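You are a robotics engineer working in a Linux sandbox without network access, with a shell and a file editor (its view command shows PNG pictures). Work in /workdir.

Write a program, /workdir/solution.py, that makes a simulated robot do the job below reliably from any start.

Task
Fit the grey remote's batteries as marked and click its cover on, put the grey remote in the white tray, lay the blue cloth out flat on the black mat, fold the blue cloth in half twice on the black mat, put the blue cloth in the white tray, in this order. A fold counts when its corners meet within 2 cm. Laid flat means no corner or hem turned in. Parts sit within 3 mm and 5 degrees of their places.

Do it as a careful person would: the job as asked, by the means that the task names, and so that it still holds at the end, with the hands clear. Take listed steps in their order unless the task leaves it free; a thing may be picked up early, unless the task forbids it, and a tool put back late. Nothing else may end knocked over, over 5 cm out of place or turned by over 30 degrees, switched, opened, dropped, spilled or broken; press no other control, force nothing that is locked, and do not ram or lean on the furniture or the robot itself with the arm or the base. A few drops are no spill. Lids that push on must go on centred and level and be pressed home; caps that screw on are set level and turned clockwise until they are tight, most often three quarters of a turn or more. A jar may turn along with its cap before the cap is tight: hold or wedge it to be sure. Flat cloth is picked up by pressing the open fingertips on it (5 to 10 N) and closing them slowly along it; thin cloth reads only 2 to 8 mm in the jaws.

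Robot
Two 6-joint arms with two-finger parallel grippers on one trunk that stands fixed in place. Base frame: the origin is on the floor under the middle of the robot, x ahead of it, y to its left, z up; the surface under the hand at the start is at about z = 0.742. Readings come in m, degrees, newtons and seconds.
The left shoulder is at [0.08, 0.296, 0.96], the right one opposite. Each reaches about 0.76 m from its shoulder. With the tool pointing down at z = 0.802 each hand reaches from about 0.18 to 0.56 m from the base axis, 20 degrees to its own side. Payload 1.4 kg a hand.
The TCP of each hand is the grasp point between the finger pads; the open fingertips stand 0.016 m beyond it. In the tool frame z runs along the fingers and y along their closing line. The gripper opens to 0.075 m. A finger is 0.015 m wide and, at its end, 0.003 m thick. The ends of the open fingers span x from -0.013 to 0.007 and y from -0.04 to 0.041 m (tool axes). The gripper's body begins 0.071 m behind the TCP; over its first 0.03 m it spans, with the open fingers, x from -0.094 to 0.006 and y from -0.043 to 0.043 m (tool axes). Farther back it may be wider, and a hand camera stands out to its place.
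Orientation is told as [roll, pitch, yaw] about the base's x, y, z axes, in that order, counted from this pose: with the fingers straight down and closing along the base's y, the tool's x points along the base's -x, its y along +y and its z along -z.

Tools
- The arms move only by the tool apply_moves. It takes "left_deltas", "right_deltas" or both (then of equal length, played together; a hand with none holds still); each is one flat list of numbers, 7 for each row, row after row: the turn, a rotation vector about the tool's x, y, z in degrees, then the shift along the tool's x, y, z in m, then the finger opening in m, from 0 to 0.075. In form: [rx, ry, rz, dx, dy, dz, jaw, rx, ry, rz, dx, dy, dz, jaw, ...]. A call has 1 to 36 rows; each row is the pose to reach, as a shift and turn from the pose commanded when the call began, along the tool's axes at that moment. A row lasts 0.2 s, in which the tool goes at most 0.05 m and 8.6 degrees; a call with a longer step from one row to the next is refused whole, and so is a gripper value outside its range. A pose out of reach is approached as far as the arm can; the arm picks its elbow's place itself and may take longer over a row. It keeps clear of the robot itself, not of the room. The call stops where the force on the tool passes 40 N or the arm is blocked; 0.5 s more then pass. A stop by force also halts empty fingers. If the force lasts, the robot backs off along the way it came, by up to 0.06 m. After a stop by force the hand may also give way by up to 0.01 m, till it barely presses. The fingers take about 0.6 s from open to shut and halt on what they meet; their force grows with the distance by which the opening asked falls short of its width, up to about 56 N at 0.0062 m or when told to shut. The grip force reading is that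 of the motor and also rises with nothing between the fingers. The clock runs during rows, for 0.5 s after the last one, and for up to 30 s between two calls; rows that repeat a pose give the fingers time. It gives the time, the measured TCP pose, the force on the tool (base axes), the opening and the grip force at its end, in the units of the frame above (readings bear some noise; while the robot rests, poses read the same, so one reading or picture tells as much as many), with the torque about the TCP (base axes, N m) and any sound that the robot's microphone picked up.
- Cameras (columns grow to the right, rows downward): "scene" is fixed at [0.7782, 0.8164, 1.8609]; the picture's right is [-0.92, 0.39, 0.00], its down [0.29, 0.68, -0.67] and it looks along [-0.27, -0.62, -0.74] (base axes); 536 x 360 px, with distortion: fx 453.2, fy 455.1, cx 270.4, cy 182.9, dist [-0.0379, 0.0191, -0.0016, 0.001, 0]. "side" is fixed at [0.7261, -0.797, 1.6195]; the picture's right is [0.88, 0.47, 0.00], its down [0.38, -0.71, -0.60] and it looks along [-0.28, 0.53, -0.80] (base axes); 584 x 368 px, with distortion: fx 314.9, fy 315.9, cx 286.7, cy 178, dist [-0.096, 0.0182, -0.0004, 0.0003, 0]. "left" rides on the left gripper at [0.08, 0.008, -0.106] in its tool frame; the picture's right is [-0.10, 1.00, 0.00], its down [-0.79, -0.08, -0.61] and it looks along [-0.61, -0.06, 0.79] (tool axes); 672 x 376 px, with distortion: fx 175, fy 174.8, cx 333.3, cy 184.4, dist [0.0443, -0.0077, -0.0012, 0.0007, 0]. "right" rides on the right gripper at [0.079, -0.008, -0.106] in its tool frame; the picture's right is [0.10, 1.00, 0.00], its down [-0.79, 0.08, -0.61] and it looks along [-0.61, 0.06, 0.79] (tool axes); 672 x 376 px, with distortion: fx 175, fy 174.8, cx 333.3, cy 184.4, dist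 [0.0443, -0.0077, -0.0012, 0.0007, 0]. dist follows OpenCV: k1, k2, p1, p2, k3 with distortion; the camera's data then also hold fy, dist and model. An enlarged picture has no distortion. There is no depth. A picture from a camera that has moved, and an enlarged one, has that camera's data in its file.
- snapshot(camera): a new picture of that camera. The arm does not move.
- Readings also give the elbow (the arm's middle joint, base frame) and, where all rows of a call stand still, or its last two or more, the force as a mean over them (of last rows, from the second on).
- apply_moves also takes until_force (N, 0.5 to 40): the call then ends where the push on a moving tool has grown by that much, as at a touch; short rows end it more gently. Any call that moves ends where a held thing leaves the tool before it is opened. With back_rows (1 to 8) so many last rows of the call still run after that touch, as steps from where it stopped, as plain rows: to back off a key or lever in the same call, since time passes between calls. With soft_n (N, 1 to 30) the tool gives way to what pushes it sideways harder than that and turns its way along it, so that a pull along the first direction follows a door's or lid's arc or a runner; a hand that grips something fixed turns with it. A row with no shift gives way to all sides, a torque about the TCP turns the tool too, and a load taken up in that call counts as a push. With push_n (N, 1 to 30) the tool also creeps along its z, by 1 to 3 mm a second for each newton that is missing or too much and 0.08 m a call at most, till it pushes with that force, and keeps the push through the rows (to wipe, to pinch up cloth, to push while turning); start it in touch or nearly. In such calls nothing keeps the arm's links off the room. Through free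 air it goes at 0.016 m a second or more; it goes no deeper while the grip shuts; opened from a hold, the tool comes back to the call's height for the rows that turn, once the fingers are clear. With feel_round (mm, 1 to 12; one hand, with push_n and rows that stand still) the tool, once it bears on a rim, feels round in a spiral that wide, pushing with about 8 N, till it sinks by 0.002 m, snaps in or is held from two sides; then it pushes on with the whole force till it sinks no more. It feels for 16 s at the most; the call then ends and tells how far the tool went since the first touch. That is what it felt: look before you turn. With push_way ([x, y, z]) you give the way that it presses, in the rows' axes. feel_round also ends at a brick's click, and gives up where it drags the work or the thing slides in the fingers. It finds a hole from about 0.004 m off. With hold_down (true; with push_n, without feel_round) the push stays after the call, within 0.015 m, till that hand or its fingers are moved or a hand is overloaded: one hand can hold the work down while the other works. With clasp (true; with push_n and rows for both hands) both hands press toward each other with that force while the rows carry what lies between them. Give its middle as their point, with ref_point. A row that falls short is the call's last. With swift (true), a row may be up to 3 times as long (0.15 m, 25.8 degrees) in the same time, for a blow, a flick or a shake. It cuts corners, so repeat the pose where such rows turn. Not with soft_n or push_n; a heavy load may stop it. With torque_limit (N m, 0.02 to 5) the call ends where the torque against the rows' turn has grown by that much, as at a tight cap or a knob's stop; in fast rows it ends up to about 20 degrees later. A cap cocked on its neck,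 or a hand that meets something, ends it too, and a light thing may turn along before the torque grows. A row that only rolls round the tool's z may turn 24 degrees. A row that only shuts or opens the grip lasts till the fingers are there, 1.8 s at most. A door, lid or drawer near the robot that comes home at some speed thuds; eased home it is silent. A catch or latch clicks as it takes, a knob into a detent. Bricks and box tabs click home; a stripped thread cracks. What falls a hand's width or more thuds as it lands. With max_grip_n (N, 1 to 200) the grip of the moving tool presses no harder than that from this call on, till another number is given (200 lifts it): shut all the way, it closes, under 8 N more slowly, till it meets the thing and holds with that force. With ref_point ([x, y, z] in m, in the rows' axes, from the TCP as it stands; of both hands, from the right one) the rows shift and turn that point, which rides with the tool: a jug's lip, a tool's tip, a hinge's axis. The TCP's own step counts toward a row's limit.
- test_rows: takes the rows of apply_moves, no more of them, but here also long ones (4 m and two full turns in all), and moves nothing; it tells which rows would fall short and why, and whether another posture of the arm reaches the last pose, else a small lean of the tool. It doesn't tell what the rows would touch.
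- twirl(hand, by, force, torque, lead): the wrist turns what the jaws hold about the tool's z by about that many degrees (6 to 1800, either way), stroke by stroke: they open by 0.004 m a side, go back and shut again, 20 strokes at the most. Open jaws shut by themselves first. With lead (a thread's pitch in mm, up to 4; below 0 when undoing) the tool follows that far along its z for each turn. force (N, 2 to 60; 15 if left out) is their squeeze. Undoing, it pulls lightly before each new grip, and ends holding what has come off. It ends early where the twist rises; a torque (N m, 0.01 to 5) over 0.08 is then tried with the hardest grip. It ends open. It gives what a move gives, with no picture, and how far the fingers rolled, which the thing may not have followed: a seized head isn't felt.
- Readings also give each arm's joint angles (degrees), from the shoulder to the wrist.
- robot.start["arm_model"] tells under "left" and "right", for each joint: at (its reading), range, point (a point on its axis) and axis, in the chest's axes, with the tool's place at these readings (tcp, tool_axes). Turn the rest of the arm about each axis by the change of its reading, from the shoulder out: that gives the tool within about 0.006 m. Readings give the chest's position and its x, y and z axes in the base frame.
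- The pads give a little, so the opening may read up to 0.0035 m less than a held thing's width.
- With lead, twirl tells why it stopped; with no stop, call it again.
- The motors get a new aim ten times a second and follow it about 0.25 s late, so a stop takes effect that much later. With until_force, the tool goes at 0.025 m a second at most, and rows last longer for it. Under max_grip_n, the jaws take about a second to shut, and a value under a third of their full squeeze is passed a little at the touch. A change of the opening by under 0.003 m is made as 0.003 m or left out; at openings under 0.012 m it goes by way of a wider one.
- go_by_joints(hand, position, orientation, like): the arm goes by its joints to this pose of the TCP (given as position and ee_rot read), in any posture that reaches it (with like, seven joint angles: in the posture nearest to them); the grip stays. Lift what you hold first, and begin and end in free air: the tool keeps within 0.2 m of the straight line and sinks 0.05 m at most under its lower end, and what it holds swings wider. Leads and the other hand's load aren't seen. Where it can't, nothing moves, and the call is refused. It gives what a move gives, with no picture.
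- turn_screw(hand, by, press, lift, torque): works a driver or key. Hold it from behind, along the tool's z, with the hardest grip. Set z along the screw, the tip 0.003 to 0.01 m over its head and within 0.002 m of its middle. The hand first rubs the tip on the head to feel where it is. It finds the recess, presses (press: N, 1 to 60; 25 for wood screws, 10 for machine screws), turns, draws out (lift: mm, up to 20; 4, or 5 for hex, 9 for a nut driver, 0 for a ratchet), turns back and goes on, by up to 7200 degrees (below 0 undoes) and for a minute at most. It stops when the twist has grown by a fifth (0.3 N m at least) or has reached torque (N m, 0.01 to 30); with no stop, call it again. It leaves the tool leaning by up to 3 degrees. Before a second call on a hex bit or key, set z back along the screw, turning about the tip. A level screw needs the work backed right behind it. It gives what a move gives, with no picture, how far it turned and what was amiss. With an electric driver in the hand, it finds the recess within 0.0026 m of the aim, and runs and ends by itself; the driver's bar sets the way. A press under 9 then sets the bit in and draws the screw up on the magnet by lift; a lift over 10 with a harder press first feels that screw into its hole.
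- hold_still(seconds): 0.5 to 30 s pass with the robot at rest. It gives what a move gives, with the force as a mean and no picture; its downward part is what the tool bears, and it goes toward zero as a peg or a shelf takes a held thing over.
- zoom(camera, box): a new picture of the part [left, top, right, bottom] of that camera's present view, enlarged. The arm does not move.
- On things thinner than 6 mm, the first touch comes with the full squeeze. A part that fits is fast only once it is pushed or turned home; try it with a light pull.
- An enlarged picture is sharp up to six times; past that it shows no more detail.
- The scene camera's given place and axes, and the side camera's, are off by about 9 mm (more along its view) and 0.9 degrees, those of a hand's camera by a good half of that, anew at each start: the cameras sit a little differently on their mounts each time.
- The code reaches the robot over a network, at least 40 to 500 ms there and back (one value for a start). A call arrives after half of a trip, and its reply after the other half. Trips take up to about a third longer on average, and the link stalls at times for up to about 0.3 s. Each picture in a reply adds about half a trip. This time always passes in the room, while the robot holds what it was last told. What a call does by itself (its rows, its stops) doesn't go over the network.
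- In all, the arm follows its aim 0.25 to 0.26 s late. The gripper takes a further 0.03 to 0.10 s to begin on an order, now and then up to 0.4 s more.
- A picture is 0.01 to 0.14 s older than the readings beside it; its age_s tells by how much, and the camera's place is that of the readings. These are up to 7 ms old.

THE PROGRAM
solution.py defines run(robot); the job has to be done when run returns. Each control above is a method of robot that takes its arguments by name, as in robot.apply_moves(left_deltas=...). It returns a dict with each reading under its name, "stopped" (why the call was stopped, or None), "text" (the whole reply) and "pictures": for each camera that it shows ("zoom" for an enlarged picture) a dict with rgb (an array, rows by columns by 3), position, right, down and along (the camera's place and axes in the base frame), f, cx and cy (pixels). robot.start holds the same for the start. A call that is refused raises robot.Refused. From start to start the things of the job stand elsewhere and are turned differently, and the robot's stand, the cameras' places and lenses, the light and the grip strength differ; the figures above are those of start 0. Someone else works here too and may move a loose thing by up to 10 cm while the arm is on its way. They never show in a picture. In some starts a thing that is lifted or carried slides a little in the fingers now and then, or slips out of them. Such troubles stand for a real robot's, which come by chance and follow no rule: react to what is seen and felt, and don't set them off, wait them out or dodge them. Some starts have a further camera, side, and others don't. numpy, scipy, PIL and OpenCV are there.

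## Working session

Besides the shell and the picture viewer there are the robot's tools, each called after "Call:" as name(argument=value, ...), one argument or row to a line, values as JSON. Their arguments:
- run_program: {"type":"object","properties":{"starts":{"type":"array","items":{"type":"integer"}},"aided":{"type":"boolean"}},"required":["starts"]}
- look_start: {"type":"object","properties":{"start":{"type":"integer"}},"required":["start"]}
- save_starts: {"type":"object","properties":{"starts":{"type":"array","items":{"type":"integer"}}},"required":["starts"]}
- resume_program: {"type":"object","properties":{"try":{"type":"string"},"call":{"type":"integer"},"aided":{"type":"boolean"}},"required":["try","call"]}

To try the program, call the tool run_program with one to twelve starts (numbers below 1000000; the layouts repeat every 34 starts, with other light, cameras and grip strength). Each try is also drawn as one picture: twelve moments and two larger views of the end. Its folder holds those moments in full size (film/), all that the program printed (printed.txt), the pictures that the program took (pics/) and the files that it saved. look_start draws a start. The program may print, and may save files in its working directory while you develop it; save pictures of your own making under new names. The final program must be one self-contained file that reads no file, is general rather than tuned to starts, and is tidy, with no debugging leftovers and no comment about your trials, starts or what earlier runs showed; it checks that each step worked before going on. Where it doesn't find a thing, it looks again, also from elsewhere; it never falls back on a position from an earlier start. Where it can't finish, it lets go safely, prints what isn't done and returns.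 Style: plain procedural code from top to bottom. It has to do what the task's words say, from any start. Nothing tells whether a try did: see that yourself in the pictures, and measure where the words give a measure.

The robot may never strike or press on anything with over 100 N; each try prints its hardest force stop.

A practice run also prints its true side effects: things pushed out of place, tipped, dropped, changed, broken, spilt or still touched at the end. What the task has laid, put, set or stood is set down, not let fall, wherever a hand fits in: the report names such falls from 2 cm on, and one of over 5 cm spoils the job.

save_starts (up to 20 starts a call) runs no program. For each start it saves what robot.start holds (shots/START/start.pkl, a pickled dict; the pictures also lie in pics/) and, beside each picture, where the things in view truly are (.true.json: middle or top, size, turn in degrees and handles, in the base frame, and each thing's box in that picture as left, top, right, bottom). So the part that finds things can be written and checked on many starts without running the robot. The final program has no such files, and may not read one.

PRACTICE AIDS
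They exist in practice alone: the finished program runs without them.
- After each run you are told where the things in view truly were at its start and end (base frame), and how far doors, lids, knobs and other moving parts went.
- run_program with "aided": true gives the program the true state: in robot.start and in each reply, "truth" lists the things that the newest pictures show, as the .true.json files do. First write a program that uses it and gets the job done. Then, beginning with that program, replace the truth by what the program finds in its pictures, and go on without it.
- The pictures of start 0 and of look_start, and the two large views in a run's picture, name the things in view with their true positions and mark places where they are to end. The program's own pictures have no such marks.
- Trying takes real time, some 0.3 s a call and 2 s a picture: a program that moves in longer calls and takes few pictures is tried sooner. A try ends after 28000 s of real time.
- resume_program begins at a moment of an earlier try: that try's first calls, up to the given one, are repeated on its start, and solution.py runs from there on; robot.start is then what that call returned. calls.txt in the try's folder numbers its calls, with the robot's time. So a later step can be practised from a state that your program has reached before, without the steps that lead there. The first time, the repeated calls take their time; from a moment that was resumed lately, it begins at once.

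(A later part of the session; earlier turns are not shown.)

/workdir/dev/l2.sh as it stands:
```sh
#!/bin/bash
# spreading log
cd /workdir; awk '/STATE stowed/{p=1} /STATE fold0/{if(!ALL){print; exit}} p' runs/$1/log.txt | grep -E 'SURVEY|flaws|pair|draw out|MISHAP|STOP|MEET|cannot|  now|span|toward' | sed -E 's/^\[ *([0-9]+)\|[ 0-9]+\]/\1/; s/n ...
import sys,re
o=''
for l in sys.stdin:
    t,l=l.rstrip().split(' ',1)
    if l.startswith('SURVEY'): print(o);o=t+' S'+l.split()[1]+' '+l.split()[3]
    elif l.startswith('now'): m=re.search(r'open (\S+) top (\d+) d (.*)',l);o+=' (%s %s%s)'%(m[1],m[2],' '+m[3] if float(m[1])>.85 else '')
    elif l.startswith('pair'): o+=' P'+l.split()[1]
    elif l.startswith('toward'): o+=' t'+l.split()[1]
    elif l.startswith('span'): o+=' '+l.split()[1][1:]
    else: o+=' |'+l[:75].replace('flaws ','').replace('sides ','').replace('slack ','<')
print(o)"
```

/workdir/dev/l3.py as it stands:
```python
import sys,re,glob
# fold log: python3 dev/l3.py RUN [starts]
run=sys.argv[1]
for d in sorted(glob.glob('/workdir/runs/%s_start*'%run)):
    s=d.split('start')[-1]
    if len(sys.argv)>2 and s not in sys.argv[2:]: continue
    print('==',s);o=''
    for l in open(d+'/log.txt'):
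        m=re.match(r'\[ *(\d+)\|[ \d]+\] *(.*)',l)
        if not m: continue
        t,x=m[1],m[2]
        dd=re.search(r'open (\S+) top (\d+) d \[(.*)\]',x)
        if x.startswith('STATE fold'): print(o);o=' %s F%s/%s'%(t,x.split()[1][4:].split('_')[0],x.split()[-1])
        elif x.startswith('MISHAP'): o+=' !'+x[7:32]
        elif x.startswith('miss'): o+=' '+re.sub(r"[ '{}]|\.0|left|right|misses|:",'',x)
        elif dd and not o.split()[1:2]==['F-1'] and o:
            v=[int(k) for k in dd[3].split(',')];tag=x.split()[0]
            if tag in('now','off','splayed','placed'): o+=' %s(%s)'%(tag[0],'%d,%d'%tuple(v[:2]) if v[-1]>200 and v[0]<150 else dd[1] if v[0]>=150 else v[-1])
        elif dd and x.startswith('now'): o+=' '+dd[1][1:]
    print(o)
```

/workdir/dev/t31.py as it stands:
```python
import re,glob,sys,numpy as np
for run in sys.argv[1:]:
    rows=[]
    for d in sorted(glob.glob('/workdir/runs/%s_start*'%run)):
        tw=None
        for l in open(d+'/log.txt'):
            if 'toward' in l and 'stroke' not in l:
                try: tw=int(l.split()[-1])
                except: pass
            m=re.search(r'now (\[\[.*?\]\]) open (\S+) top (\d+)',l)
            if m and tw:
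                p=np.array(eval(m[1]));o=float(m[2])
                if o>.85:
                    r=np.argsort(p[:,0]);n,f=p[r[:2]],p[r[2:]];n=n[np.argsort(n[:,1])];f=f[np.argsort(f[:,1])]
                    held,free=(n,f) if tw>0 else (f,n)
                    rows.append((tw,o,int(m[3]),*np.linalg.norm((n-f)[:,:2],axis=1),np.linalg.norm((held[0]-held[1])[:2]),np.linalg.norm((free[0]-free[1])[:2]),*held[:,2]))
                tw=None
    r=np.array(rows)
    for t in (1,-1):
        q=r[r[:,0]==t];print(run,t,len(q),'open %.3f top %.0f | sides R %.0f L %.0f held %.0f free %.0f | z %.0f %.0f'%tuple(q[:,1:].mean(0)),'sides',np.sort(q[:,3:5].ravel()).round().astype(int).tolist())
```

Call:
run_program(
  starts=[84,85,86,87,88,89,90,91,92,93,94,95],
  aided=true,
)

```text
start 84: the program ran to its end; ended at 1178 s after 809 calls; force stops 0; side effects: none; picture: runs/138_start84/film.png
truly, at the start (base frame, m): grey remote middle [0.352, 0.213, 0.751], turned -87.0 degrees; red battery middle [0.444, 0.129, 0.747], turned 81.0 degrees; red battery middle [0.252, 0.266, 0.755], turned 12.0 degrees; battery cover middle [0.256, 0.104, 0.747], turned 28.0 degrees; white tray top [0.38, -0.498, 0.744], turned -91.0 degrees; blue cloth middle [0.57, 0.183, 0.76], its own corners [[0.508, 0.228, 0.741], [0.483, 0.139, 0.741], [0.634, 0.11, 0.741], [0.586, 0.288, 0.741]], 26% lying open; black mat top [0.436, -0.13, 0.742], turned -90.0 degrees; battery rest middle [0.263, 0.24, 0.745], turned -94.0 degrees
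truly, at the end (base frame, m): grey remote middle [0.272, -0.494, 0.755], turned -90.0 degrees; battery cover middle [0.272, -0.452, 0.761], turned 89.0 degrees; white tray top [0.38, -0.498, 0.744], turned -91.0 degrees; blue cloth middle [0.404, -0.494, 0.752], its own corners [[0.343, -0.582, 0.749], [0.344, -0.567, 0.748], [0.34, -0.568, 0.745], [0.346, -0.58, 0.758]], 23% lying open; black mat top [0.436, -0.13, 0.742], turned -90.0 degrees; white tray middle [0.38, -0.498, 0.752], turned -91.0 degrees; battery rest middle [0.263, 0.24, 0.745], turned -94.0 degrees; round lens middle [0.336, -0.805, 0.758], turned -90.0 degrees; round lens middle [0.286, -0.805, 0.758], turned -90.0 degrees; round lens middle [0.336, -0.845, 0.758], turned -90.0 degrees; round lens middle [0.286, -0.845, 0.758], turned -90.0 degrees
done

start 85: the program ran to its end; ended at 1272 s after 915 calls; force stops 0; side effects: none; picture: runs/138_start85/film.png
truly, at the start (base frame, m): grey remote middle [0.46, 0.391, 0.751], turned -89.0 degrees; red battery middle [0.375, 0.401, 0.747], turned 148.0 degrees; red battery middle [0.386, 0.278, 0.747], turned 66.0 degrees; battery cover middle [0.416, 0.171, 0.746], turned 93.0 degrees; white tray top [0.492, -0.451, 0.744], turned -99.0 degrees; blue cloth middle [0.629, 0.25, 0.759], its own corners [[0.525, 0.295, 0.741], [0.55, 0.19, 0.741], [0.676, 0.208, 0.741], [0.619, 0.334, 0.749]], 27% lying open; black mat top [0.486, -0.08, 0.742], turned -90.0 degrees; battery rest middle [0.319, 0.3, 0.745], turned -90.0 degrees
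truly, at the end (base frame, m): grey remote middle [0.387, -0.434, 0.755], turned 82.0 degrees; battery cover middle [0.381, -0.476, 0.761], turned 82.0 degrees; white tray top [0.492, -0.453, 0.744], turned -99.0 degrees; blue cloth middle [0.515, -0.465, 0.755], its own corners [[0.446, -0.538, 0.748], [0.423, -0.512, 0.745], [0.453, -0.534, 0.746], [0.443, -0.513, 0.745]], 23% lying open; black mat top [0.486, -0.08, 0.742], turned -90.0 degrees; white tray middle [0.492, -0.453, 0.752], turned -99.0 degrees; battery rest middle [0.319, 0.3, 0.745], turned -90.0 degrees; round lens middle [0.386, -0.755, 0.758], turned -90.0 degrees; round lens middle [0.336, -0.755, 0.758], turned -90.0 degrees; round lens middle [0.386, -0.795, 0.758], turned -90.0 degrees; round lens middle [0.336, -0.795, 0.758], turned -90.0 degrees; round lens middle [0.386, -0.835, 0.758], turned -90.0 degrees
the remote slipped out of the fingers; trying again
the corners of the first fold do not meet; trying again
a layer stayed behind; trying again
done

start 86: the program ran to its end; ended at 167 s after 93 calls; force stops 0; side effects: none; picture: runs/138_start86/film.png
truly, at the start (base frame, m): grey remote middle [0.308, 0.123, 0.751], turned -86.0 degrees; red battery middle [0.226, 0.297, 0.747], turned -169.0 degrees; red battery middle [0.195, 0.137, 0.747], turned 93.0 degrees; battery cover middle [0.214, 0.052, 0.747], turned 23.0 degrees; white tray top [0.354, -0.569, 0.744], turned -89.0 degrees; blue cloth middle [0.554, 0.18, 0.759], its own corners [[0.432, 0.194, 0.748], [0.468, 0.107, 0.741], [0.625, 0.167, 0.744], [0.522, 0.231, 0.749]], 24% lying open; black mat top [0.386, -0.18, 0.742], turned -90.0 degrees; battery rest middle [0.203, 0.22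, 0.745], turned -79.0 degrees; white tray middle [0.354, -0.569, 0.752], turned -89.0 degrees
truly, at the end (base frame, m): grey remote middle [0.365, -0.068, 0.753], turned 41.0 degrees; red battery middle [0.339, -0.102, 0.756], turned 40.0 degrees; red battery middle [0.195, 0.137, 0.747], turned 93.0 degrees; battery cover middle [0.214, 0.052, 0.747], turned 23.0 degrees; white tray top [0.354, -0.569, 0.744], turned -89.0 degrees; blue cloth middle [0.554, 0.18, 0.759], its own corners [[0.432, 0.194, 0.748], [0.468, 0.107, 0.741], [0.625, 0.167, 0.744], [0.522, 0.231, 0.749]], 24% lying open; black mat top [0.386, -0.18, 0.742], turned -90.0 degrees; white tray middle [0.354, -0.569, 0.752], turned -89.0 degrees; battery rest middle [0.203, 0.22, 0.745], turned -79.0 degrees

start 87: the program ran to its end; ended at 1133 s after 686 calls; force stops 0; side effects: none; picture: runs/138_start87/film.png
truly, at the start (base frame, m): grey remote middle [0.405, 0.134, 0.752], turned -96.0 degrees; red battery middle [0.325, 0.144, 0.747], turned 133.0 degrees; red battery middle [0.328, 0.21, 0.752], turned -162.0 degrees; battery cover middle [0.252, 0.104, 0.747], turned -78.0 degrees; white tray top [0.43, -0.47, 0.744], turned -90.0 degrees; blue cloth middle [0.554, 0.213, 0.762], its own corners [[0.455, 0.248, 0.741], [0.481, 0.144, 0.741], [0.615, 0.188, 0.742], [0.55, 0.326, 0.741]], 24% lying open; black mat top [0.436, -0.13, 0.742], turned -90.0 degrees; battery rest middle [0.273, 0.228, 0.745], turned -80.0 degrees; white tray middle [0.43, -0.47, 0.752], turned -90.0 degrees
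truly, at the end (base frame, m): grey remote middle [0.32, -0.47, 0.755], turned 90.0 degrees; battery cover middle [0.32, -0.512, 0.761], turned -90.0 degrees; white tray top [0.431, -0.472, 0.744], turned -89.0 degrees; blue cloth middle [0.454, -0.105, 0.745], its own corners [[0.607, -0.262, 0.743], [0.317, -0.241, 0.775], [0.322, 0.034, 0.775], [0.601, 0.053, 0.743]], 89% lying open; black mat top [0.436, -0.13, 0.742], turned -90.0 degrees; battery rest middle [0.273, 0.229, 0.745], turned -80.0 degrees; white tray middle [0.431, -0.472, 0.752], turned -89.0 degrees
the remote slipped out of the fingers; trying again
the remote slipped out of the fingers; trying again
too many mishaps; not done: spread, fold and stow the cloth

start 88: the program ran to its end; ended at 1062 s after 718 calls; force stops 0; side effects: none; picture: runs/138_start88/film.png
truly, at the start (base frame, m): grey remote middle [0.461, 0.243, 0.751], turned 89.0 degrees; red battery middle [0.346, 0.245, 0.754], turned 99.0 degrees; red battery middle [0.294, 0.325, 0.747], turned 33.0 degrees; battery cover middle [0.328, 0.156, 0.747], turned 58.0 degrees; white tray top [0.465, -0.462, 0.744], turned -75.0 degrees; blue cloth middle [0.657, 0.243, 0.766], its own corners [[0.554, 0.263, 0.749], [0.603, 0.159, 0.741], [0.717, 0.22, 0.743], [0.663, 0.336, 0.741]], 20% lying open; black mat top [0.486, -0.08, 0.742], turned -90.0 degrees; battery rest middle [0.376, 0.286, 0.745], turned -89.0 degrees
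truly, at the end (base frame, m): grey remote middle [0.363, -0.487, 0.755], turned 105.0 degrees; battery cover middle [0.374, -0.527, 0.761], turned -75.0 degrees; white tray top [0.465, -0.462, 0.744], turned -75.0 degrees; blue cloth middle [0.483, -0.447, 0.751], its own corners [[0.464, -0.528, 0.75], [0.45, -0.534, 0.745], [0.426, -0.536, 0.745], [0.436, -0.54, 0.745]], 26% lying open; black mat top [0.486, -0.08, 0.742], turned -90.0 degrees; white tray middle [0.465, -0.462, 0.752], turned -75.0 degrees; battery rest middle [0.376, 0.286, 0.745], turned -89.0 degrees; round lens middle [0.386, -0.755, 0.758], turned -90.0 degrees; round lens middle [0.336, -0.755, 0.758], turned -90.0 degrees; round lens middle [0.386, -0.795, 0.758], turned -90.0 degrees; round lens middle [0.336, -0.795, 0.758], turned -90.0 degrees; round lens middle [0.386, -0.835, 0.758], turned -90.0 degrees; round lens middle [0.336, -0.835, 0.758], turned -90.0 degrees
done

start 89: the program ran to its end; ended at 1121 s after 784 calls; force stops 0; side effects: none; picture: runs/138_start89/film.png
truly, at the start (base frame, m): grey remote middle [0.346, 0.176, 0.753], turned 89.0 degrees; red battery middle [0.431, 0.272, 0.747], turned -117.0 degrees; red battery middle [0.279, 0.232, 0.747], turned -48.0 degrees; battery cover middle [0.239, 0.147, 0.747], turned -43.0 degrees; white tray top [0.4, -0.469, 0.744], turned -88.0 degrees; blue cloth middle [0.609, 0.31, 0.762], its own corners [[0.515, 0.378, 0.741], [0.512, 0.259, 0.741], [0.653, 0.27, 0.741], [0.6, 0.383, 0.741]], 25% lying open; black mat top [0.436, -0.08, 0.742], turned -90.0 degrees; battery rest middle [0.269, 0.3, 0.745], turned -90.0 degrees
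truly, at the end (base frame, m): grey remote middle [0.293, -0.468, 0.755], turned -88.0 degrees; battery cover middle [0.291, -0.426, 0.761], turned 92.0 degrees; white tray top [0.4, -0.469, 0.744], turned -88.0 degrees; blue cloth middle [0.481, -0.054, 0.746], its own corners [[0.325, 0.099, 0.751], [0.615, 0.083, 0.767], [0.632, -0.194, 0.743], [0.341, -0.204, 0.764]], 90% lying open; black mat top [0.436, -0.08, 0.742], turned -90.0 degrees; battery rest middle [0.269, 0.3, 0.745], turned -90.0 degrees; white tray middle [0.4, -0.469, 0.752], turned -88.0 degrees
too many mishaps; not done: spread, fold and stow the cloth

start 90: the program ran to its end; ended at 1254 s after 781 calls; force stops 0; side effects: none; picture: runs/138_start90/film.png
truly, at the start (base frame, m): grey remote middle [0.497, 0.28, 0.751], turned -86.0 degrees; red battery middle [0.534, 0.415, 0.747], turned 0.0 degrees; red battery middle [0.373, 0.279, 0.755], turned -83.0 degrees; battery cover middle [0.367, 0.191, 0.746], turned -168.0 degrees; white tray top [0.51, -0.47, 0.744], turned -105.0 degrees; blue cloth middle [0.651, 0.352, 0.758], its own corners [[0.517, 0.35, 0.741], [0.598, 0.25, 0.741], [0.726, 0.361, 0.741], [0.595, 0.432, 0.749]], 30% lying open; black mat top [0.536, -0.08, 0.742], turned -90.0 degrees; battery rest middle [0.353, 0.277, 0.745], turned -83.0 degrees
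truly, at the end (base frame, m): grey remote middle [0.404, -0.444, 0.755], turned 75.0 degrees; battery cover middle [0.393, -0.484, 0.761], turned 75.0 degrees; white tray top [0.51, -0.47, 0.744], turned -105.0 degrees; blue cloth middle [0.529, -0.467, 0.748], its own corners [[0.444, -0.527, 0.746], [0.452, -0.531, 0.745], [0.456, -0.543, 0.745], [0.447, -0.538, 0.746]], 27% lying open; black mat top [0.536, -0.08, 0.742], turned -90.0 degrees; white tray middle [0.51, -0.47, 0.752], turned -105.0 degrees; battery rest middle [0.354, 0.277, 0.745], turned -84.0 degrees; round lens middle [0.436, -0.755, 0.758], turned -90.0 degrees; round lens middle [0.386, -0.755, 0.758], turned -90.0 degrees; round lens middle [0.436, -0.795, 0.758], turned -90.0 degrees; round lens middle [0.386, -0.795, 0.758], turned -90.0 degrees; round lens middle [0.436, -0.835, 0.758], turned -90.0 degrees; round lens middle [0.386, -0.835, 0.758], turned -90.0 degrees; small white reflector middle [0.576, -0.845, 0.749], turned -90.0 degrees
done

start 91: the program ran to its end; ended at 1113 s after 730 calls; force stops 0; side effects: none; picture: runs/138_start91/film.png
truly, at the start (base frame, m): grey remote middle [0.426, 0.32, 0.751], turned -100.0 degrees; red battery middle [0.44, 0.507, 0.747], turned 65.0 degrees; red battery middle [0.305, 0.473, 0.747], turned -157.0 degrees; battery cover middle [0.319, 0.29, 0.746], turned -60.0 degrees; white tray top [0.442, -0.325, 0.744], turned -89.0 degrees; blue cloth middle [0.641, 0.418, 0.76], its own corners [[0.548, 0.471, 0.741], [0.565, 0.357, 0.741], [0.704, 0.384, 0.741], [0.624, 0.5, 0.751]], 27% lying open; black mat top [0.486, 0.02, 0.742], turned -90.0 degrees; battery rest middle [0.319, 0.4, 0.745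], turned -90.0 degrees; white tray middle [0.442, -0.325, 0.752], turned -89.0 degrees
truly, at the end (base frame, m): grey remote middle [0.336, -0.328, 0.755], turned 90.0 degrees; battery cover middle [0.336, -0.37, 0.761], turned -89.0 degrees; white tray top [0.443, -0.325, 0.744], turned -89.0 degrees; blue cloth middle [0.492, -0.004, 0.744], its own corners [[0.343, 0.161, 0.743], [0.652, 0.127, 0.755], [0.619, -0.155, 0.743], [0.338, -0.153, 0.752]], 97% lying open; black mat top [0.486, 0.02, 0.742], turned -90.0 degrees; battery rest middle [0.319, 0.4, 0.745], turned -90.0 degrees; white tray middle [0.443, -0.325, 0.752], turned -89.0 degrees
too many mishaps; not done: spread, fold and stow the cloth

start 92: the program ran to its end; ended at 1174 s after 597 calls; force stops 0; side effects: none; picture: runs/138_start92/film.png
truly, at the start (base frame, m): grey remote middle [0.499, 0.305, 0.751], turned 84.0 degrees; red battery middle [0.403, 0.207, 0.747], turned 97.0 degrees; red battery middle [0.396, 0.296, 0.755], turned -78.0 degrees; battery cover middle [0.488, 0.122, 0.746], turned 18.0 degrees; white tray top [0.49, -0.474, 0.744], turned -88.0 degrees; blue cloth middle [0.708, 0.231, 0.762], its own corners [[0.606, 0.275, 0.752], [0.63, 0.151, 0.741], [0.755, 0.201, 0.741], [0.694, 0.329, 0.741]], 23% lying open; black mat top [0.536, -0.13, 0.742], turned -90.0 degrees; battery rest middle [0.376, 0.292, 0.745], turned -78.0 degrees
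truly, at the end (base frame, m): grey remote middle [0.387, -0.478, 0.755], turned 92.0 degrees; battery cover middle [0.388, -0.52, 0.761], turned -88.0 degrees; white tray top [0.492, -0.477, 0.744], turned -88.0 degrees; blue cloth middle [0.516, -0.112, 0.744], its own corners [[0.66, 0.047, 0.755], [0.648, -0.235, 0.752], [0.376, -0.281, 0.745], [0.357, 0.027, 0.75]], 95% lying open; black mat top [0.536, -0.13, 0.742], turned -90.0 degrees; white tray middle [0.492, -0.477, 0.752], turned -88.0 degrees; battery rest middle [0.377, 0.292, 0.745], turned -78.0 degrees
the battery could not be made out closely; trying again
the cloth is not where it was; drawing the cloth out with one hand
too many mishaps; not done: spread, fold and stow the cloth

start 93: the program ran to its end; ended at 1174 s after 843 calls; force stops 1, the hardest at 40 N; side effects: none; picture: runs/138_start93/film.png
truly, at the start (base frame, m): grey remote middle [0.387, 0.29, 0.751], turned -79.0 degrees; red battery middle [0.332, 0.468, 0.747], turned 97.0 degrees; red battery middle [0.224, 0.259, 0.747], turned -85.0 degrees; battery cover middle [0.281, 0.232, 0.746], turned -1.0 degrees; white tray top [0.512, -0.38, 0.744], turned -95.0 degrees; blue cloth middle [0.602, 0.357, 0.758], its own corners [[0.49, 0.372, 0.749], [0.542, 0.266, 0.741], [0.665, 0.329, 0.741], [0.552, 0.456, 0.758]], 29% lying open; black mat top [0.436, -0.03, 0.742], turned -90.0 degrees; battery rest middle [0.269, 0.35, 0.745], turned -90.0 degrees
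truly, at the end (base frame, m): grey remote middle [0.406, -0.372, 0.755], turned 85.0 degrees; battery cover middle [0.402, -0.413, 0.761], turned -95.0 degrees; white tray top [0.513, -0.381, 0.744], turned -95.0 degrees; blue cloth middle [0.498, 0.114, 0.76], its own corners [[0.514, 0.036, 0.743], [0.461, 0.044, 0.744], [0.548, 0.041, 0.757], [0.551, 0.059, 0.751]], 17% lying open; black mat top [0.436, -0.03, 0.742], turned -90.0 degrees; battery rest middle [0.269, 0.35, 0.745], turned -90.0 degrees; white tray middle [0.513, -0.381, 0.752], turned -95.0 degrees
the cover is not home; trying again
the cover did not come up in the fingers; trying again
the right arm was stopped on its way; drawing the cloth out with one hand
too many mishaps; not done: spread, fold and stow the cloth

start 94: the program ran to its end; ended at 253 s after 165 calls; force stops 0; side effects: none; picture: runs/138_start94/film.png
truly, at the start (base frame, m): grey remote middle [0.338, 0.209, 0.751], turned -80.0 degrees; red battery middle [0.238, 0.169, 0.747], turned -60.0 degrees; red battery middle [0.272, 0.384, 0.747], turned 141.0 degrees; battery cover middle [0.195, 0.153, 0.746], turned -42.0 degrees; white tray top [0.394, -0.481, 0.744], turned -95.0 degrees; blue cloth middle [0.488, 0.231, 0.765], its own corners [[0.39, 0.281, 0.741], [0.418, 0.18, 0.744], [0.552, 0.18, 0.742], [0.45, 0.318, 0.741]], 21% lying open; black mat top [0.386, -0.13, 0.742], turned -90.0 degrees; battery rest middle [0.219, 0.25, 0.745], turned -90.0 degrees
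truly, at the end (base frame, m): grey remote middle [0.349, -0.027, 0.753], turned 43.0 degrees; red battery middle [0.312, -0.049, 0.754], turned 43.0 degrees; red battery middle [0.325, -0.062, 0.754], turned 44.0 degrees; battery cover middle [0.195, 0.153, 0.746], turned -42.0 degrees; white tray top [0.394, -0.481, 0.744], turned -95.0 degrees; blue cloth middle [0.488, 0.231, 0.765], its own corners [[0.39, 0.281, 0.741], [0.418, 0.18, 0.744], [0.552, 0.18, 0.742], [0.45, 0.318, 0.741]], 21% lying open; black mat top [0.386, -0.13, 0.742], turned -90.0 degrees; battery rest middle [0.219, 0.25, 0.745], turned -90.0 degrees; white tray middle [0.394, -0.481, 0.752], turned -95.0 degrees
the left hand was stopped on its way; trying again
the left hand cannot take the cover; trying again
the left hand cannot take the cover; trying again
the left hand cannot take the cover; trying again
the left hand cannot take the cover; trying again
the left hand cannot take the cover; trying again
the left hand cannot take the cover; trying again
the left hand cannot take the cover; trying again
too many mishaps; not done: click the cover on, put the remote in the tray, spread, fold and stow the cloth

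start 95: the program ran to its end; ended at 1021 s after 658 calls; force stops 0; side effects: none; picture: runs/138_start95/film.png
truly, at the start (base frame, m): grey remote middle [0.381, 0.461, 0.751], turned 108.0 degrees; red battery middle [0.22, 0.387, 0.747], turned -94.0 degrees; red battery middle [0.335, 0.294, 0.747], turned 50.0 degrees; battery cover middle [0.263, 0.507, 0.746], turned 44.0 degrees; white tray top [0.395, -0.324, 0.744], turned -87.0 degrees; blue cloth middle [0.591, 0.357, 0.759], its own corners [[0.485, 0.419, 0.741], [0.5, 0.297, 0.741], [0.631, 0.311, 0.741], [0.595, 0.452, 0.748]], 27% lying open; black mat top [0.436, 0.02, 0.742], turned -90.0 degrees; battery rest middle [0.28, 0.389, 0.745], turned -92.0 degrees; white tray middle [0.395, -0.324, 0.752], turned -87.0 degrees
truly, at the end (base frame, m): grey remote middle [0.285, -0.33, 0.755], turned 93.0 degrees; battery cover middle [0.287, -0.372, 0.761], turned -87.0 degrees; white tray top [0.396, -0.326, 0.744], turned -87.0 degrees; blue cloth middle [0.433, -0.322, 0.755], its own corners [[0.38, -0.414, 0.745], [0.376, -0.408, 0.758], [0.369, -0.391, 0.745], [0.385, -0.399, 0.749]], 23% lying open; black mat top [0.436, 0.02, 0.742], turned -90.0 degrees; battery rest middle [0.28, 0.389, 0.745], turned -92.0 degrees; white tray middle [0.396, -0.326, 0.752], turned -87.0 degrees; round lens middle [0.336, -0.655, 0.758], turned -90.0 degrees; round lens middle [0.286, -0.655, 0.758], turned -90.0 degrees; round lens middle [0.336, -0.695, 0.758], turned -90.0 degrees
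the cloth is not where it was; drawing the cloth out with one hand
done
```

```bash
cd /workdir; python3 dev/l3.py 138
```

```text
== 84
 .26 n(111) n(134,188) n(0.74) n(0.95) n(0.92) n(0.92) n(0.98) n(0.97)
 849 F0/566 p(12,30) o(12,30) n(12,30)
 916 F1/617 miss[2.11.][-1.11.] miss[18.1.][18.-1.] miss[12.1.][12.-1.] miss[4.6.][4.6.] p(35) o(29) miss[9.4.][FalseTrue][5.-7.] miss[9.7.][TrueFalse][-4.2.] n(20)
 1093 F2/743 p(38) o(80) s(49)
== 85
 !the remote slipped out of n(174) n(167) n(68,69) n(137,272) n(0.91) n(0.93) n(0.94)
 827 F0/565 p(30,33) o(30,34) n(30,34)
 888 F1/611 miss[2.2.][-5.-5.] miss[34.1.][34.-1.] miss[17.3.][17.-1.] miss[10.2.][10.-1.] miss[1.28.][-1.28.] !the corners of the first  n(26,29) miss[1.24.][-1.24.] miss[2.9.][-1.9.] miss[2.24.][-1.24.] miss[2.2.][-5.-5.] miss[3.5.][-1.5.] p(48) o(39) miss[2.2.][TrueFalse][-12.24.] miss[2.15.][FalseTrue][2.-11.] miss[2.21.][FalseTrue][-1.-4.] n(39)
 1146 F2/811 !a layer stayed behind n(30) p(36) o(39) s(32)
== 86

== 87
 !the remote slipped out of !the remote slipped out of n(195) n(191) n(0.67) n(0.89) n(0.94) n(0.97) n(0.89) n(0.89) n(0.86) n(0.89)
== 88
 .2 n(184) n(58,121) n(0.96) n(0.96) n(0.98)
 672 F0/449 p(12,37) o(13,38) n(13,38)
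 770 F1/515 miss[34.1.][34.-1.] miss[11.7.][11.7.] miss[7.9.][7.9.] miss[2.5.][-1.5.] p(28) o(26) miss[2.12.][TrueFalse][-14.7.] miss[2.12.][FalseTrue][-3.-8.] miss[3.12.][TrueTrue][-4.-5.] n(20)
 973 F2/652 p(24) o(20) s(31)
== 89
 .25 n(150) n(119,144) n(120,222) n(0.81) n(0.79) n(0.77) n(0.89) n(0.91) n(0.88) n(0.87) n(0.87) n(0.86) n(0.9)
== 90
 .31 n(83,120) n(0.67) n(0.93) n(0.95) n(0.95) n(0.98)
 823 F0/508 p(19,19) o(18,19) n(18,19)
 899 F1/554 miss[9.9.][9.9.] miss[6.11.][6.11.] miss[1.2.][-5.-5.] miss[24.2.][24.-1.] miss[1.1.][-5.-5.] miss[4.2.][4.-1.] p(45) o(24) miss[3.11.][TrueFalse][-12.9.] miss[2.4.][TrueTrue][-7.-3.] miss[4.6.][TrueTrue][-6.-3.] n(15)
 1159 F2/715 p(36) o(31) s(17)
== 91
 .27 n(44,105) n(32,214) n(33,193) n(0.92) n(0.94) n(0.86) n(0.86) n(0.86) n(0.87) n(0.88) n(0.97) n(0.97)
== 92
 !the battery could not be  n(189) n(91) !the cloth is not where it n(98,111) n(78,186) n(146,281) n(0.96) n(0.96) n(0.95)
== 93
 !the cover is not home !the cover did not come up n(191) n(147) n(0.8) n(0.77) n(0.98) n(0.97) n(0.97)
 822 F0/574 p(24,32) o(24,31) n(24,31)
 887 F1/623 miss[3.21.][-1.21.] miss[7.10.][7.10.] miss[2.2.][-5.-5.] miss[9.-1.][9.-1.] p(41) o(27) miss[3.10.][TrueFalse][-18.20.] miss[5.11.][FalseTrue][2.-10.] miss[5.10.][FalseTrue][1.-8.] miss[0.2.][FalseFalse][-5.4.] n(40)
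 1068 F-1/770 !the right arm was stopped n(92)
== 94
 !the left hand was stopped !the left hand cannot take !the left hand cannot take !the left hand cannot take !the left hand cannot take !the left hand cannot take !the left hand cannot take !the left hand cannot take
== 95
 .27 n(136) !the cloth is not where it n(8,56) n(0.63) n(0.96)
 691 F0/428 p(9,10) o(9,10) n(9,10)
 762 F1/476 miss[3.2.][-5.-5.] miss[5.6.][5.6.] miss[0.10.][-1.10.] p(52) o(28) miss[8.12.][TrueFalse][-5.8.] miss[9.9.][TrueFalse][-2.6.] n(10)
 932 F2/592 p(22) o(26) s(23)
```

```bash
cd /workdir && tail -25 runs/138_start86/printed.txt | cut -c1-220; echo ------; grep -n -m1 -B14 -A8 "stopped on its way" runs/138_start94/printed.txt | cut -c1-200; grep -n -i "stop\|short\|body" runs/138_start94/calls.txt | head -5 | cut -c1-400; echo -----; grep -i "stop" runs/138_start93/calls.txt | head | cut -c1-300; python3 dev/t31.py 137 138 | tail -30
```

```text
------
1:the left hand was stopped on its way; trying again
2-the left hand cannot take the cover; trying again
3-the left hand cannot take the cover; trying again
4-the left hand cannot take the cover; trying again
5-the left hand cannot take the cover; trying again
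6-the left hand cannot take the cover; trying again
7-the left hand cannot take the cover; trying again
8-the left hand cannot take the cover; trying again
9-too many mishaps; not done: click the cover on, put the remote in the tray, spread, fold and stow the cloth
-----
137 1 13 open 0.935 top 22 | sides R 294 L 300 held 292 free 301 | z 10 9 sides [245, 248, 284, 287, 288, 288, 290, 294, 296, 297, 299, 299, 299, 303, 303, 304, 304, 305, 307, 308, 310, 311, 312, 313, 318, 318]
137 -1 12 open 0.926 top 23 | sides R 296 L 296 held 287 free 303 | z 8 7 sides [264, 274, 282, 282, 283, 284, 287, 292, 293, 294, 296, 296, 296, 298, 299, 303, 304, 305, 308, 311, 311, 312, 312, 315]
138 1 9 open 0.892 top 28 | sides R 279 L 274 held 281 free 304 | z 13 18 sides [222, 231, 234, 247, 260, 276, 278, 282, 284, 284, 287, 290, 292, 293, 296, 306, 307, 313]
138 -1 14 open 0.943 top 21 | sides R 295 L 296 held 287 free 305 | z 5 8 sides [254, 267, 276, 279, 284, 286, 288, 289, 291, 291, 294, 295, 295, 298, 299, 301, 301, 302, 304, 304, 305, 307, 308, 310, 310, 311, 313, 314]
```

```bash
cd /workdir && for s in 87 89 91 92; do echo == $s; dev/l2.sh 138_start$s | cut -c1-210 | tail -32; done
```

```text
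== 87

476 S1 0.22 (0.24 61)
476 S2 0.22
530 S3 0.18 (0.2 67) P3.67 .218 t-1
625 S4 0.69 (0.67 40) P1.53 .284 t1
705 S5 0.91 (0.89 31 [223,282,304,313,354,430]) |[15 1 2 22] 35 [259 295 314 322] <9 P0.12 .258 t-1
784 S6 0.99 (0.94 18 [267,291,303,310,397,428]) |[13 5 9 18] 11 [309 296 313 317] <10
873 S7 1.01 (0.97 15 [278,300,303,307,404,435]) |[15 1 13 10] 11 [310 294 314 325] <10 P1.2 .24 t1
959 S8 0.93 (0.89 38 [275,277,289,314,393,422]) |[8 6 1 7] 5 [287 311 280 311] <10
994 S9 0.93 (0.89 31 [272,277,289,314,393,419]) |[5 6 0 5] 5 [288 313 279 311] <11 P0.32 .263 t1
1068 S10 0.90 (0.86 40 [263,268,291,313,392,409]) |[-2 14 3 10] 9 [272 295 292 312] <12
1128 S11 0.92 (0.89 33 [275,281,293,315,410,412]) |[-1 6 2 8] 8 [276 299 288 319] <12
== 89

329 S1 0.25 (0.25 68)
329 S2 0.22
376 S3 0.23 (0.26 63) P2.54 |>> 307 MEET .138 t1
455 S4 0.44 (0.45 49) P2.44 |STOP stopped in row 1 (left hand): the arm was blocked; the commanded pose  |STOP stopped in row 3 (left hand): the arm was blocked; the commanded pose  |STOP stopped in row 3 (left
538 S5 0.70 (0.68 31) P0.77 .259 t1
610 S6 0.83 (0.81 37) P1.45 .251 t-1
683 S7 0.80 (0.79 38) P1.51 .251 t1
752 S8 0.79 (0.77 31) P2.46 .214 t-1
847 S9 0.92 (0.89 22 [244,295,307,310,402,413]) |[ 9 -7 8 10] 13 [306 293 310 276] <9 |cannot smooth [0.3213 0.0705 0.744 ] |cannot smooth [0.6277 0.0772 0.744 ]
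876 S10 0.93 (0.91 22 [246,296,308,310,406,413]) |[ 9 -8 9 10] 14 [305 290 315 282] <10 P0.69 .259 t1
945 S11 0.88 (0.88 27 [273,293,293,296,400,417]) |[ 21 -21 2 5] 23 [315 265 300 283] <10
973 S12 0.89 (0.87 27 [279,286,287,296,396,416]) |[ 11 -20 5 4] 23 [310 261 305 288] <10 |cannot smooth [0.3051 0.0896 0.744 ]
976 S13 0.89 (0.87 27 [279,286,287,296,396,416]) |[ 13 -20 4 3] 23 [310 264 304 287] <11 P0.65 .238 t1
1051 S14 0.88 (0.86 35 [253,284,285,305,369,424]) P1.23 .268 t-1
1118 S15 0.91 (0.9 31 [279,291,292,304,397,424]) |[ 8 11 -12 9] 31 [297 298 267 313] <12
== 91

352 S1 0.18 (0.27 64)
352 S2 0.25
398 S3 0.24 (0.26 48) P1.24 .391 t1
484 S4 0.36 (0.38 39) P3.25 .329 t1
564 S5 0.42 (0.43 42) P2.42 .254 t-1
640 S6 0.95 (0.92 30 [284,299,306,307,421,425]) |[ 11 7 3 -13] 24 [303 313 314 271] <9
698 S7 0.98 (0.94 27 [289,303,307,308,425,429]) |[18 2 5 -8] 14 [303 322 314 283] <10 P1.53 .275 t1
774 S8 0.90 (0.86 21 [235,247,299,304,372,399]) |[ 2 -0 6 20] 4 [275 313 267 315] <10
803 S9 0.89 (0.86 21 [235,250,298,307,378,396]) |[ 2 0 6 13] 4 [275 312 264 316] <10
832 S10 0.90 (0.86 21 [235,252,298,309,381,396]) |[ 2 -0 6 11] 4 [276 312 263 317] <11 P0.54 .262 t1
904 S11 0.91 (0.87 16 [231,278,288,308,362,418]) |[ 6 5 7 12] 3 [290 311 261 317] <12
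933 S12 0.91 (0.88 16 [231,275,289,309,366,414]) |[6 6 6 9] 3 [290 313 261 317] <12 P0.58 .247 t-1
1003 S13 1.01 (0.97 18 [285,286,300,302,406,422]) |[ 8 14 20 18] 6 [308 313 318 313] <13
1110 S14 1.01 (0.97 17 [281,284,311,314,420,421]) |[ 6 8 5 15] 3 [315 316 304 305] <13
== 92

515 S1 0.24 (0.23 59)
515 S2 0.23 |STOP stopped in row 5 (left hand): the arm was blocked; the commanded pose  |STOP stopped in row 3 (left hand): the arm was blocked; the commanded pose  |STOP stopped in row 3 (left hand): the arm 
586 S3 0.17 (0.18 63) P3.24 |MISHAP the cloth is not where it was
670 S4 0.24 (0.26 59) P0.82 .337 t1
773 S5 0.30 (0.33 37) P2.76 .267 t-1
866 S6 0.75 (0.73 27) P1.39 .255 t1
963 S7 0.99 (0.96 20 [276,284,292,305,389,428]) |[ 6 19 10 13] 15 [305 301 313 319] <9 |STOP stopped in row 5 (left hand): the arm was blocked; the commanded pose  |STOP stopped in row 5 (left hand): the arm wa
1078 S8 1.00 (0.96 14 [282,283,302,302,393,432]) |[ 1 22 0 13] 6 [305 309 311 314] <10 P1.17 .27 t-1
1168 S9 0.98 (0.95 17 [276,282,304,309,392,434]) |[16 3 10 -1] 9 [307 316 299 304] <10
```

```bash
cd /workdir && ls runs/138_start86 | head -20; tail -25 runs/138_start86/dbg.txt 2>/dev/null | cut -c1-220; grep -n -A14 "^def guard" dev/dbg.py; python3 dev/t31.py 134 135 136 | cut -c1-250; diff dev/src_2150/70_hold.py src/70_hold.py | head -50; grep -n -A14 "^def lay_down" dev/src_2040/75_spread.py; grep -n -A10 "^def let_go" dev/src_2040/70_hold.py
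```

```text
cal.pkl
calls.txt
f01.png
f01.view
f02.png
f02.view
f03.png
f03.view
f04.png
f04.view
f05.png
f05.view
f06.png
f06.view
f07.png
f07.view
f08.png
f08.view
f09.png
f09.view
35:def guard(f):
36-    def run(robot):
37-        try: f(robot)
38-        except Exception: DBG(traceback.format_exc())
39-    return run
40-def W(p):
41-    m=truth('black mat')[0]['top']; return carry(S.mat@turn(2,wrap(-yaw_of(S.mat),90)+yaw_of(S.mat))@shift(-np.array(m)),p)
42-def tcorners(): return W(np.array(truth('blue cloth')[0]['own_corners']))
43-def tcloth(tag=''):
44-    c=truth('blue cloth')[0];DBG(tag,'cloth',np.round(tcorners(),3).tolist(),'open',c['lies_open'],'top',c['top_z'])
45-def shot(name,cam,centre,half=0.22):
46-    v=look_closely(cam,np.array(centre)+box_corners(*[(-half*.7,half*.7)]*3));return keep(v,name)
47-def overlay(view,things,name=None):
48-    im=view.rgb[...,::-1].copy()
49-    for pose,pieces in things:
182,183c182,183
< def let_go(backward=1, hem=0.032, height=0.012):
<     """Open the fingers a little and draw them off along the mat, away from the cloth, so that the hem unrolls."""
---
> def let_go(backward=1, hem=0.016, height=0.021):
>     """Open the fingers a little and draw them off, away from the cloth, so that the hem unrolls."""
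186c186
<             for far, high, part in ((hem / 2, 0.012, 0.8), (hem, height, 0.6), (hem + 0.005, 0.07, 0.5))]
---
>             for far, high, part in ((hem / 2, (height + 0.009) / 2, 0.9), (hem, height, 0.7), (hem + 0.005, 0.07, 0.5))]
293,294c293,295
< def dress(hand, corner, ways, least, most, bound):
<     """Slide the upper layers of a corner till those below stick out by between `least` and `most` against each way.
---
> def slide_tip(hand, tip, ways, by):
>     """Shift the uppermost tip of a corner by so much along its two hems."""
>     slide_top(hand, tip + np.where(by > 0, 0.04, 0.024) @ ways, np.clip(by, -0.025, 0.025) @ ways)
296,297c297,302
<     Layers that are hidden are taken to end at the point `bound`. Returns the uppermost tip, and how far those below stick out."""
<     for slides_left in (3, 2, 1, 0):
---
> 
> def dress(hand, corner, ways, least, most):
>     """Slide the upper layer of a corner till the lower one shows, and sticks out by between `least` and `most` against each way.
> 
>     Returns the upper tip, and how far the lower one sticks out."""
>     for slides_left in (4, 3, 2, 1, 0):
299,302c304,306
<         corner = tip - np.maximum(inset, 0) @ ways; seen = inset
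<         inset = np.where(inset < 0.0025, np.clip(ways @ (tip - bound), -0.03, 0), inset)
<         miss = inset - np.add(least, most) / 2; DBG('  miss', hand, np.round(seen * 1000), np.round(inset * 1000))
<         if (np.abs(miss) <= np.subtract(most, least) / 2).all() or not slides_left:
---
>         corner, shows = tip - np.maximum(inset, 0) @ ways, inset > 0.0035; seen = inset
>         inset = np.where(shows, inset, -0.001 if shows.any() else -0.005); DBG('  miss', hand, np.round(seen * 1000), np.round(inset * 1000))
>         if ((least < inset) & (inset < most)).all() or not slides_left:
304c308
<         slide_top(hand, tip + np.where(miss < 0, 0.04, 0.024) @ ways, -np.clip(miss, -0.025, 0.025) @ ways)
---
>         slide_tip(hand, tip, ways, np.add(least, most) / 2 - inset)
305a310,311
>     if not shows.any() or np.linalg.norm(inset) > 0.017:
>         raise Failed("the corners of the first fold do not meet")
122:def lay_down(span, toward):
123-    """Lay the hanging cloth out, with the hands going toward the robot (1) or away from it (-1). Returns where they let go."""
124-    end = work_middle() - toward * (CLOTH / 2 - 0.018) * X
125-    lead(station(end + toward * 0.345 * X, LENGTH + 0.05, 0, span), pause=1)
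126-    lead(*(station(end + toward * along * X, height, 0, span, roll * (toward > 0)) for along, height, roll in
127-           ((0.345, LENGTH + 0.013, 0), (0.3, 0.25, 0), (0.2, 0.24, 0), (0.12, 0.18, 0), (0.04, 0.06, 0), (0, 0.008, 0))), step=0.018, pause=1)
128-    points, S.laid_toward = [fingertips(hand) for hand in HANDS], toward
129-    let_go(toward)
130-    return points
131-
132-
133-def lay_out(cloth, pair):
134-    """Hang the cloth up from both hands and lay it down, on that side of them on which it lay."""
135-    left, right = (pair.scoops[hand].tip for hand in HANDS)
136-    toward = 1 if np.cross(right - left, cloth.middle - left)[2] > 0 else -1
182:def let_go(backward=1):
183-    """Open the fingers a little and draw them off, away from the cloth, so that the hem unrolls."""
184-    back = -backward * way(S.station[3])
185-    ways = [hold_poses(np.r_[S.station[:3] + far * back + up * Z, S.station[3:5], part * S.station[5]], S.holds)
186-            for far, up, part in ((0.015, 0.012, 1), (0.02, 0.06, 0.5))]
187-    hands, S.holds = S.holds, []
188-    play({hand: [S.command[hand]] * 2 for hand in hands}, {hand: max(gap(hand) + 0.012, 0.016) for hand in hands})
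189-    follow(together({hand: swing(hand, *(poses[hand] for poses in ways), step=0.012) for hand in hands}))
190-
191-
192-def give_up_holds():Traceback (most recent call last):
  File "/workdir/dev/t31.py", line 20, in <module>
    q=r[r[:,0]==t];print(run,t,len(q),'open %.3f top %.0f | sides R %.0f L %.0f held %.0f free %.0f | z %.0f %.0f'%tuple(q[:,1:].mean(0)),'sides',np.sort(q[:,3:5].ravel()).round().astype(int).tolist())
        ~^^^^^
IndexError: too many indices for array: array is 1-dimensional, but 2 were indexed
```

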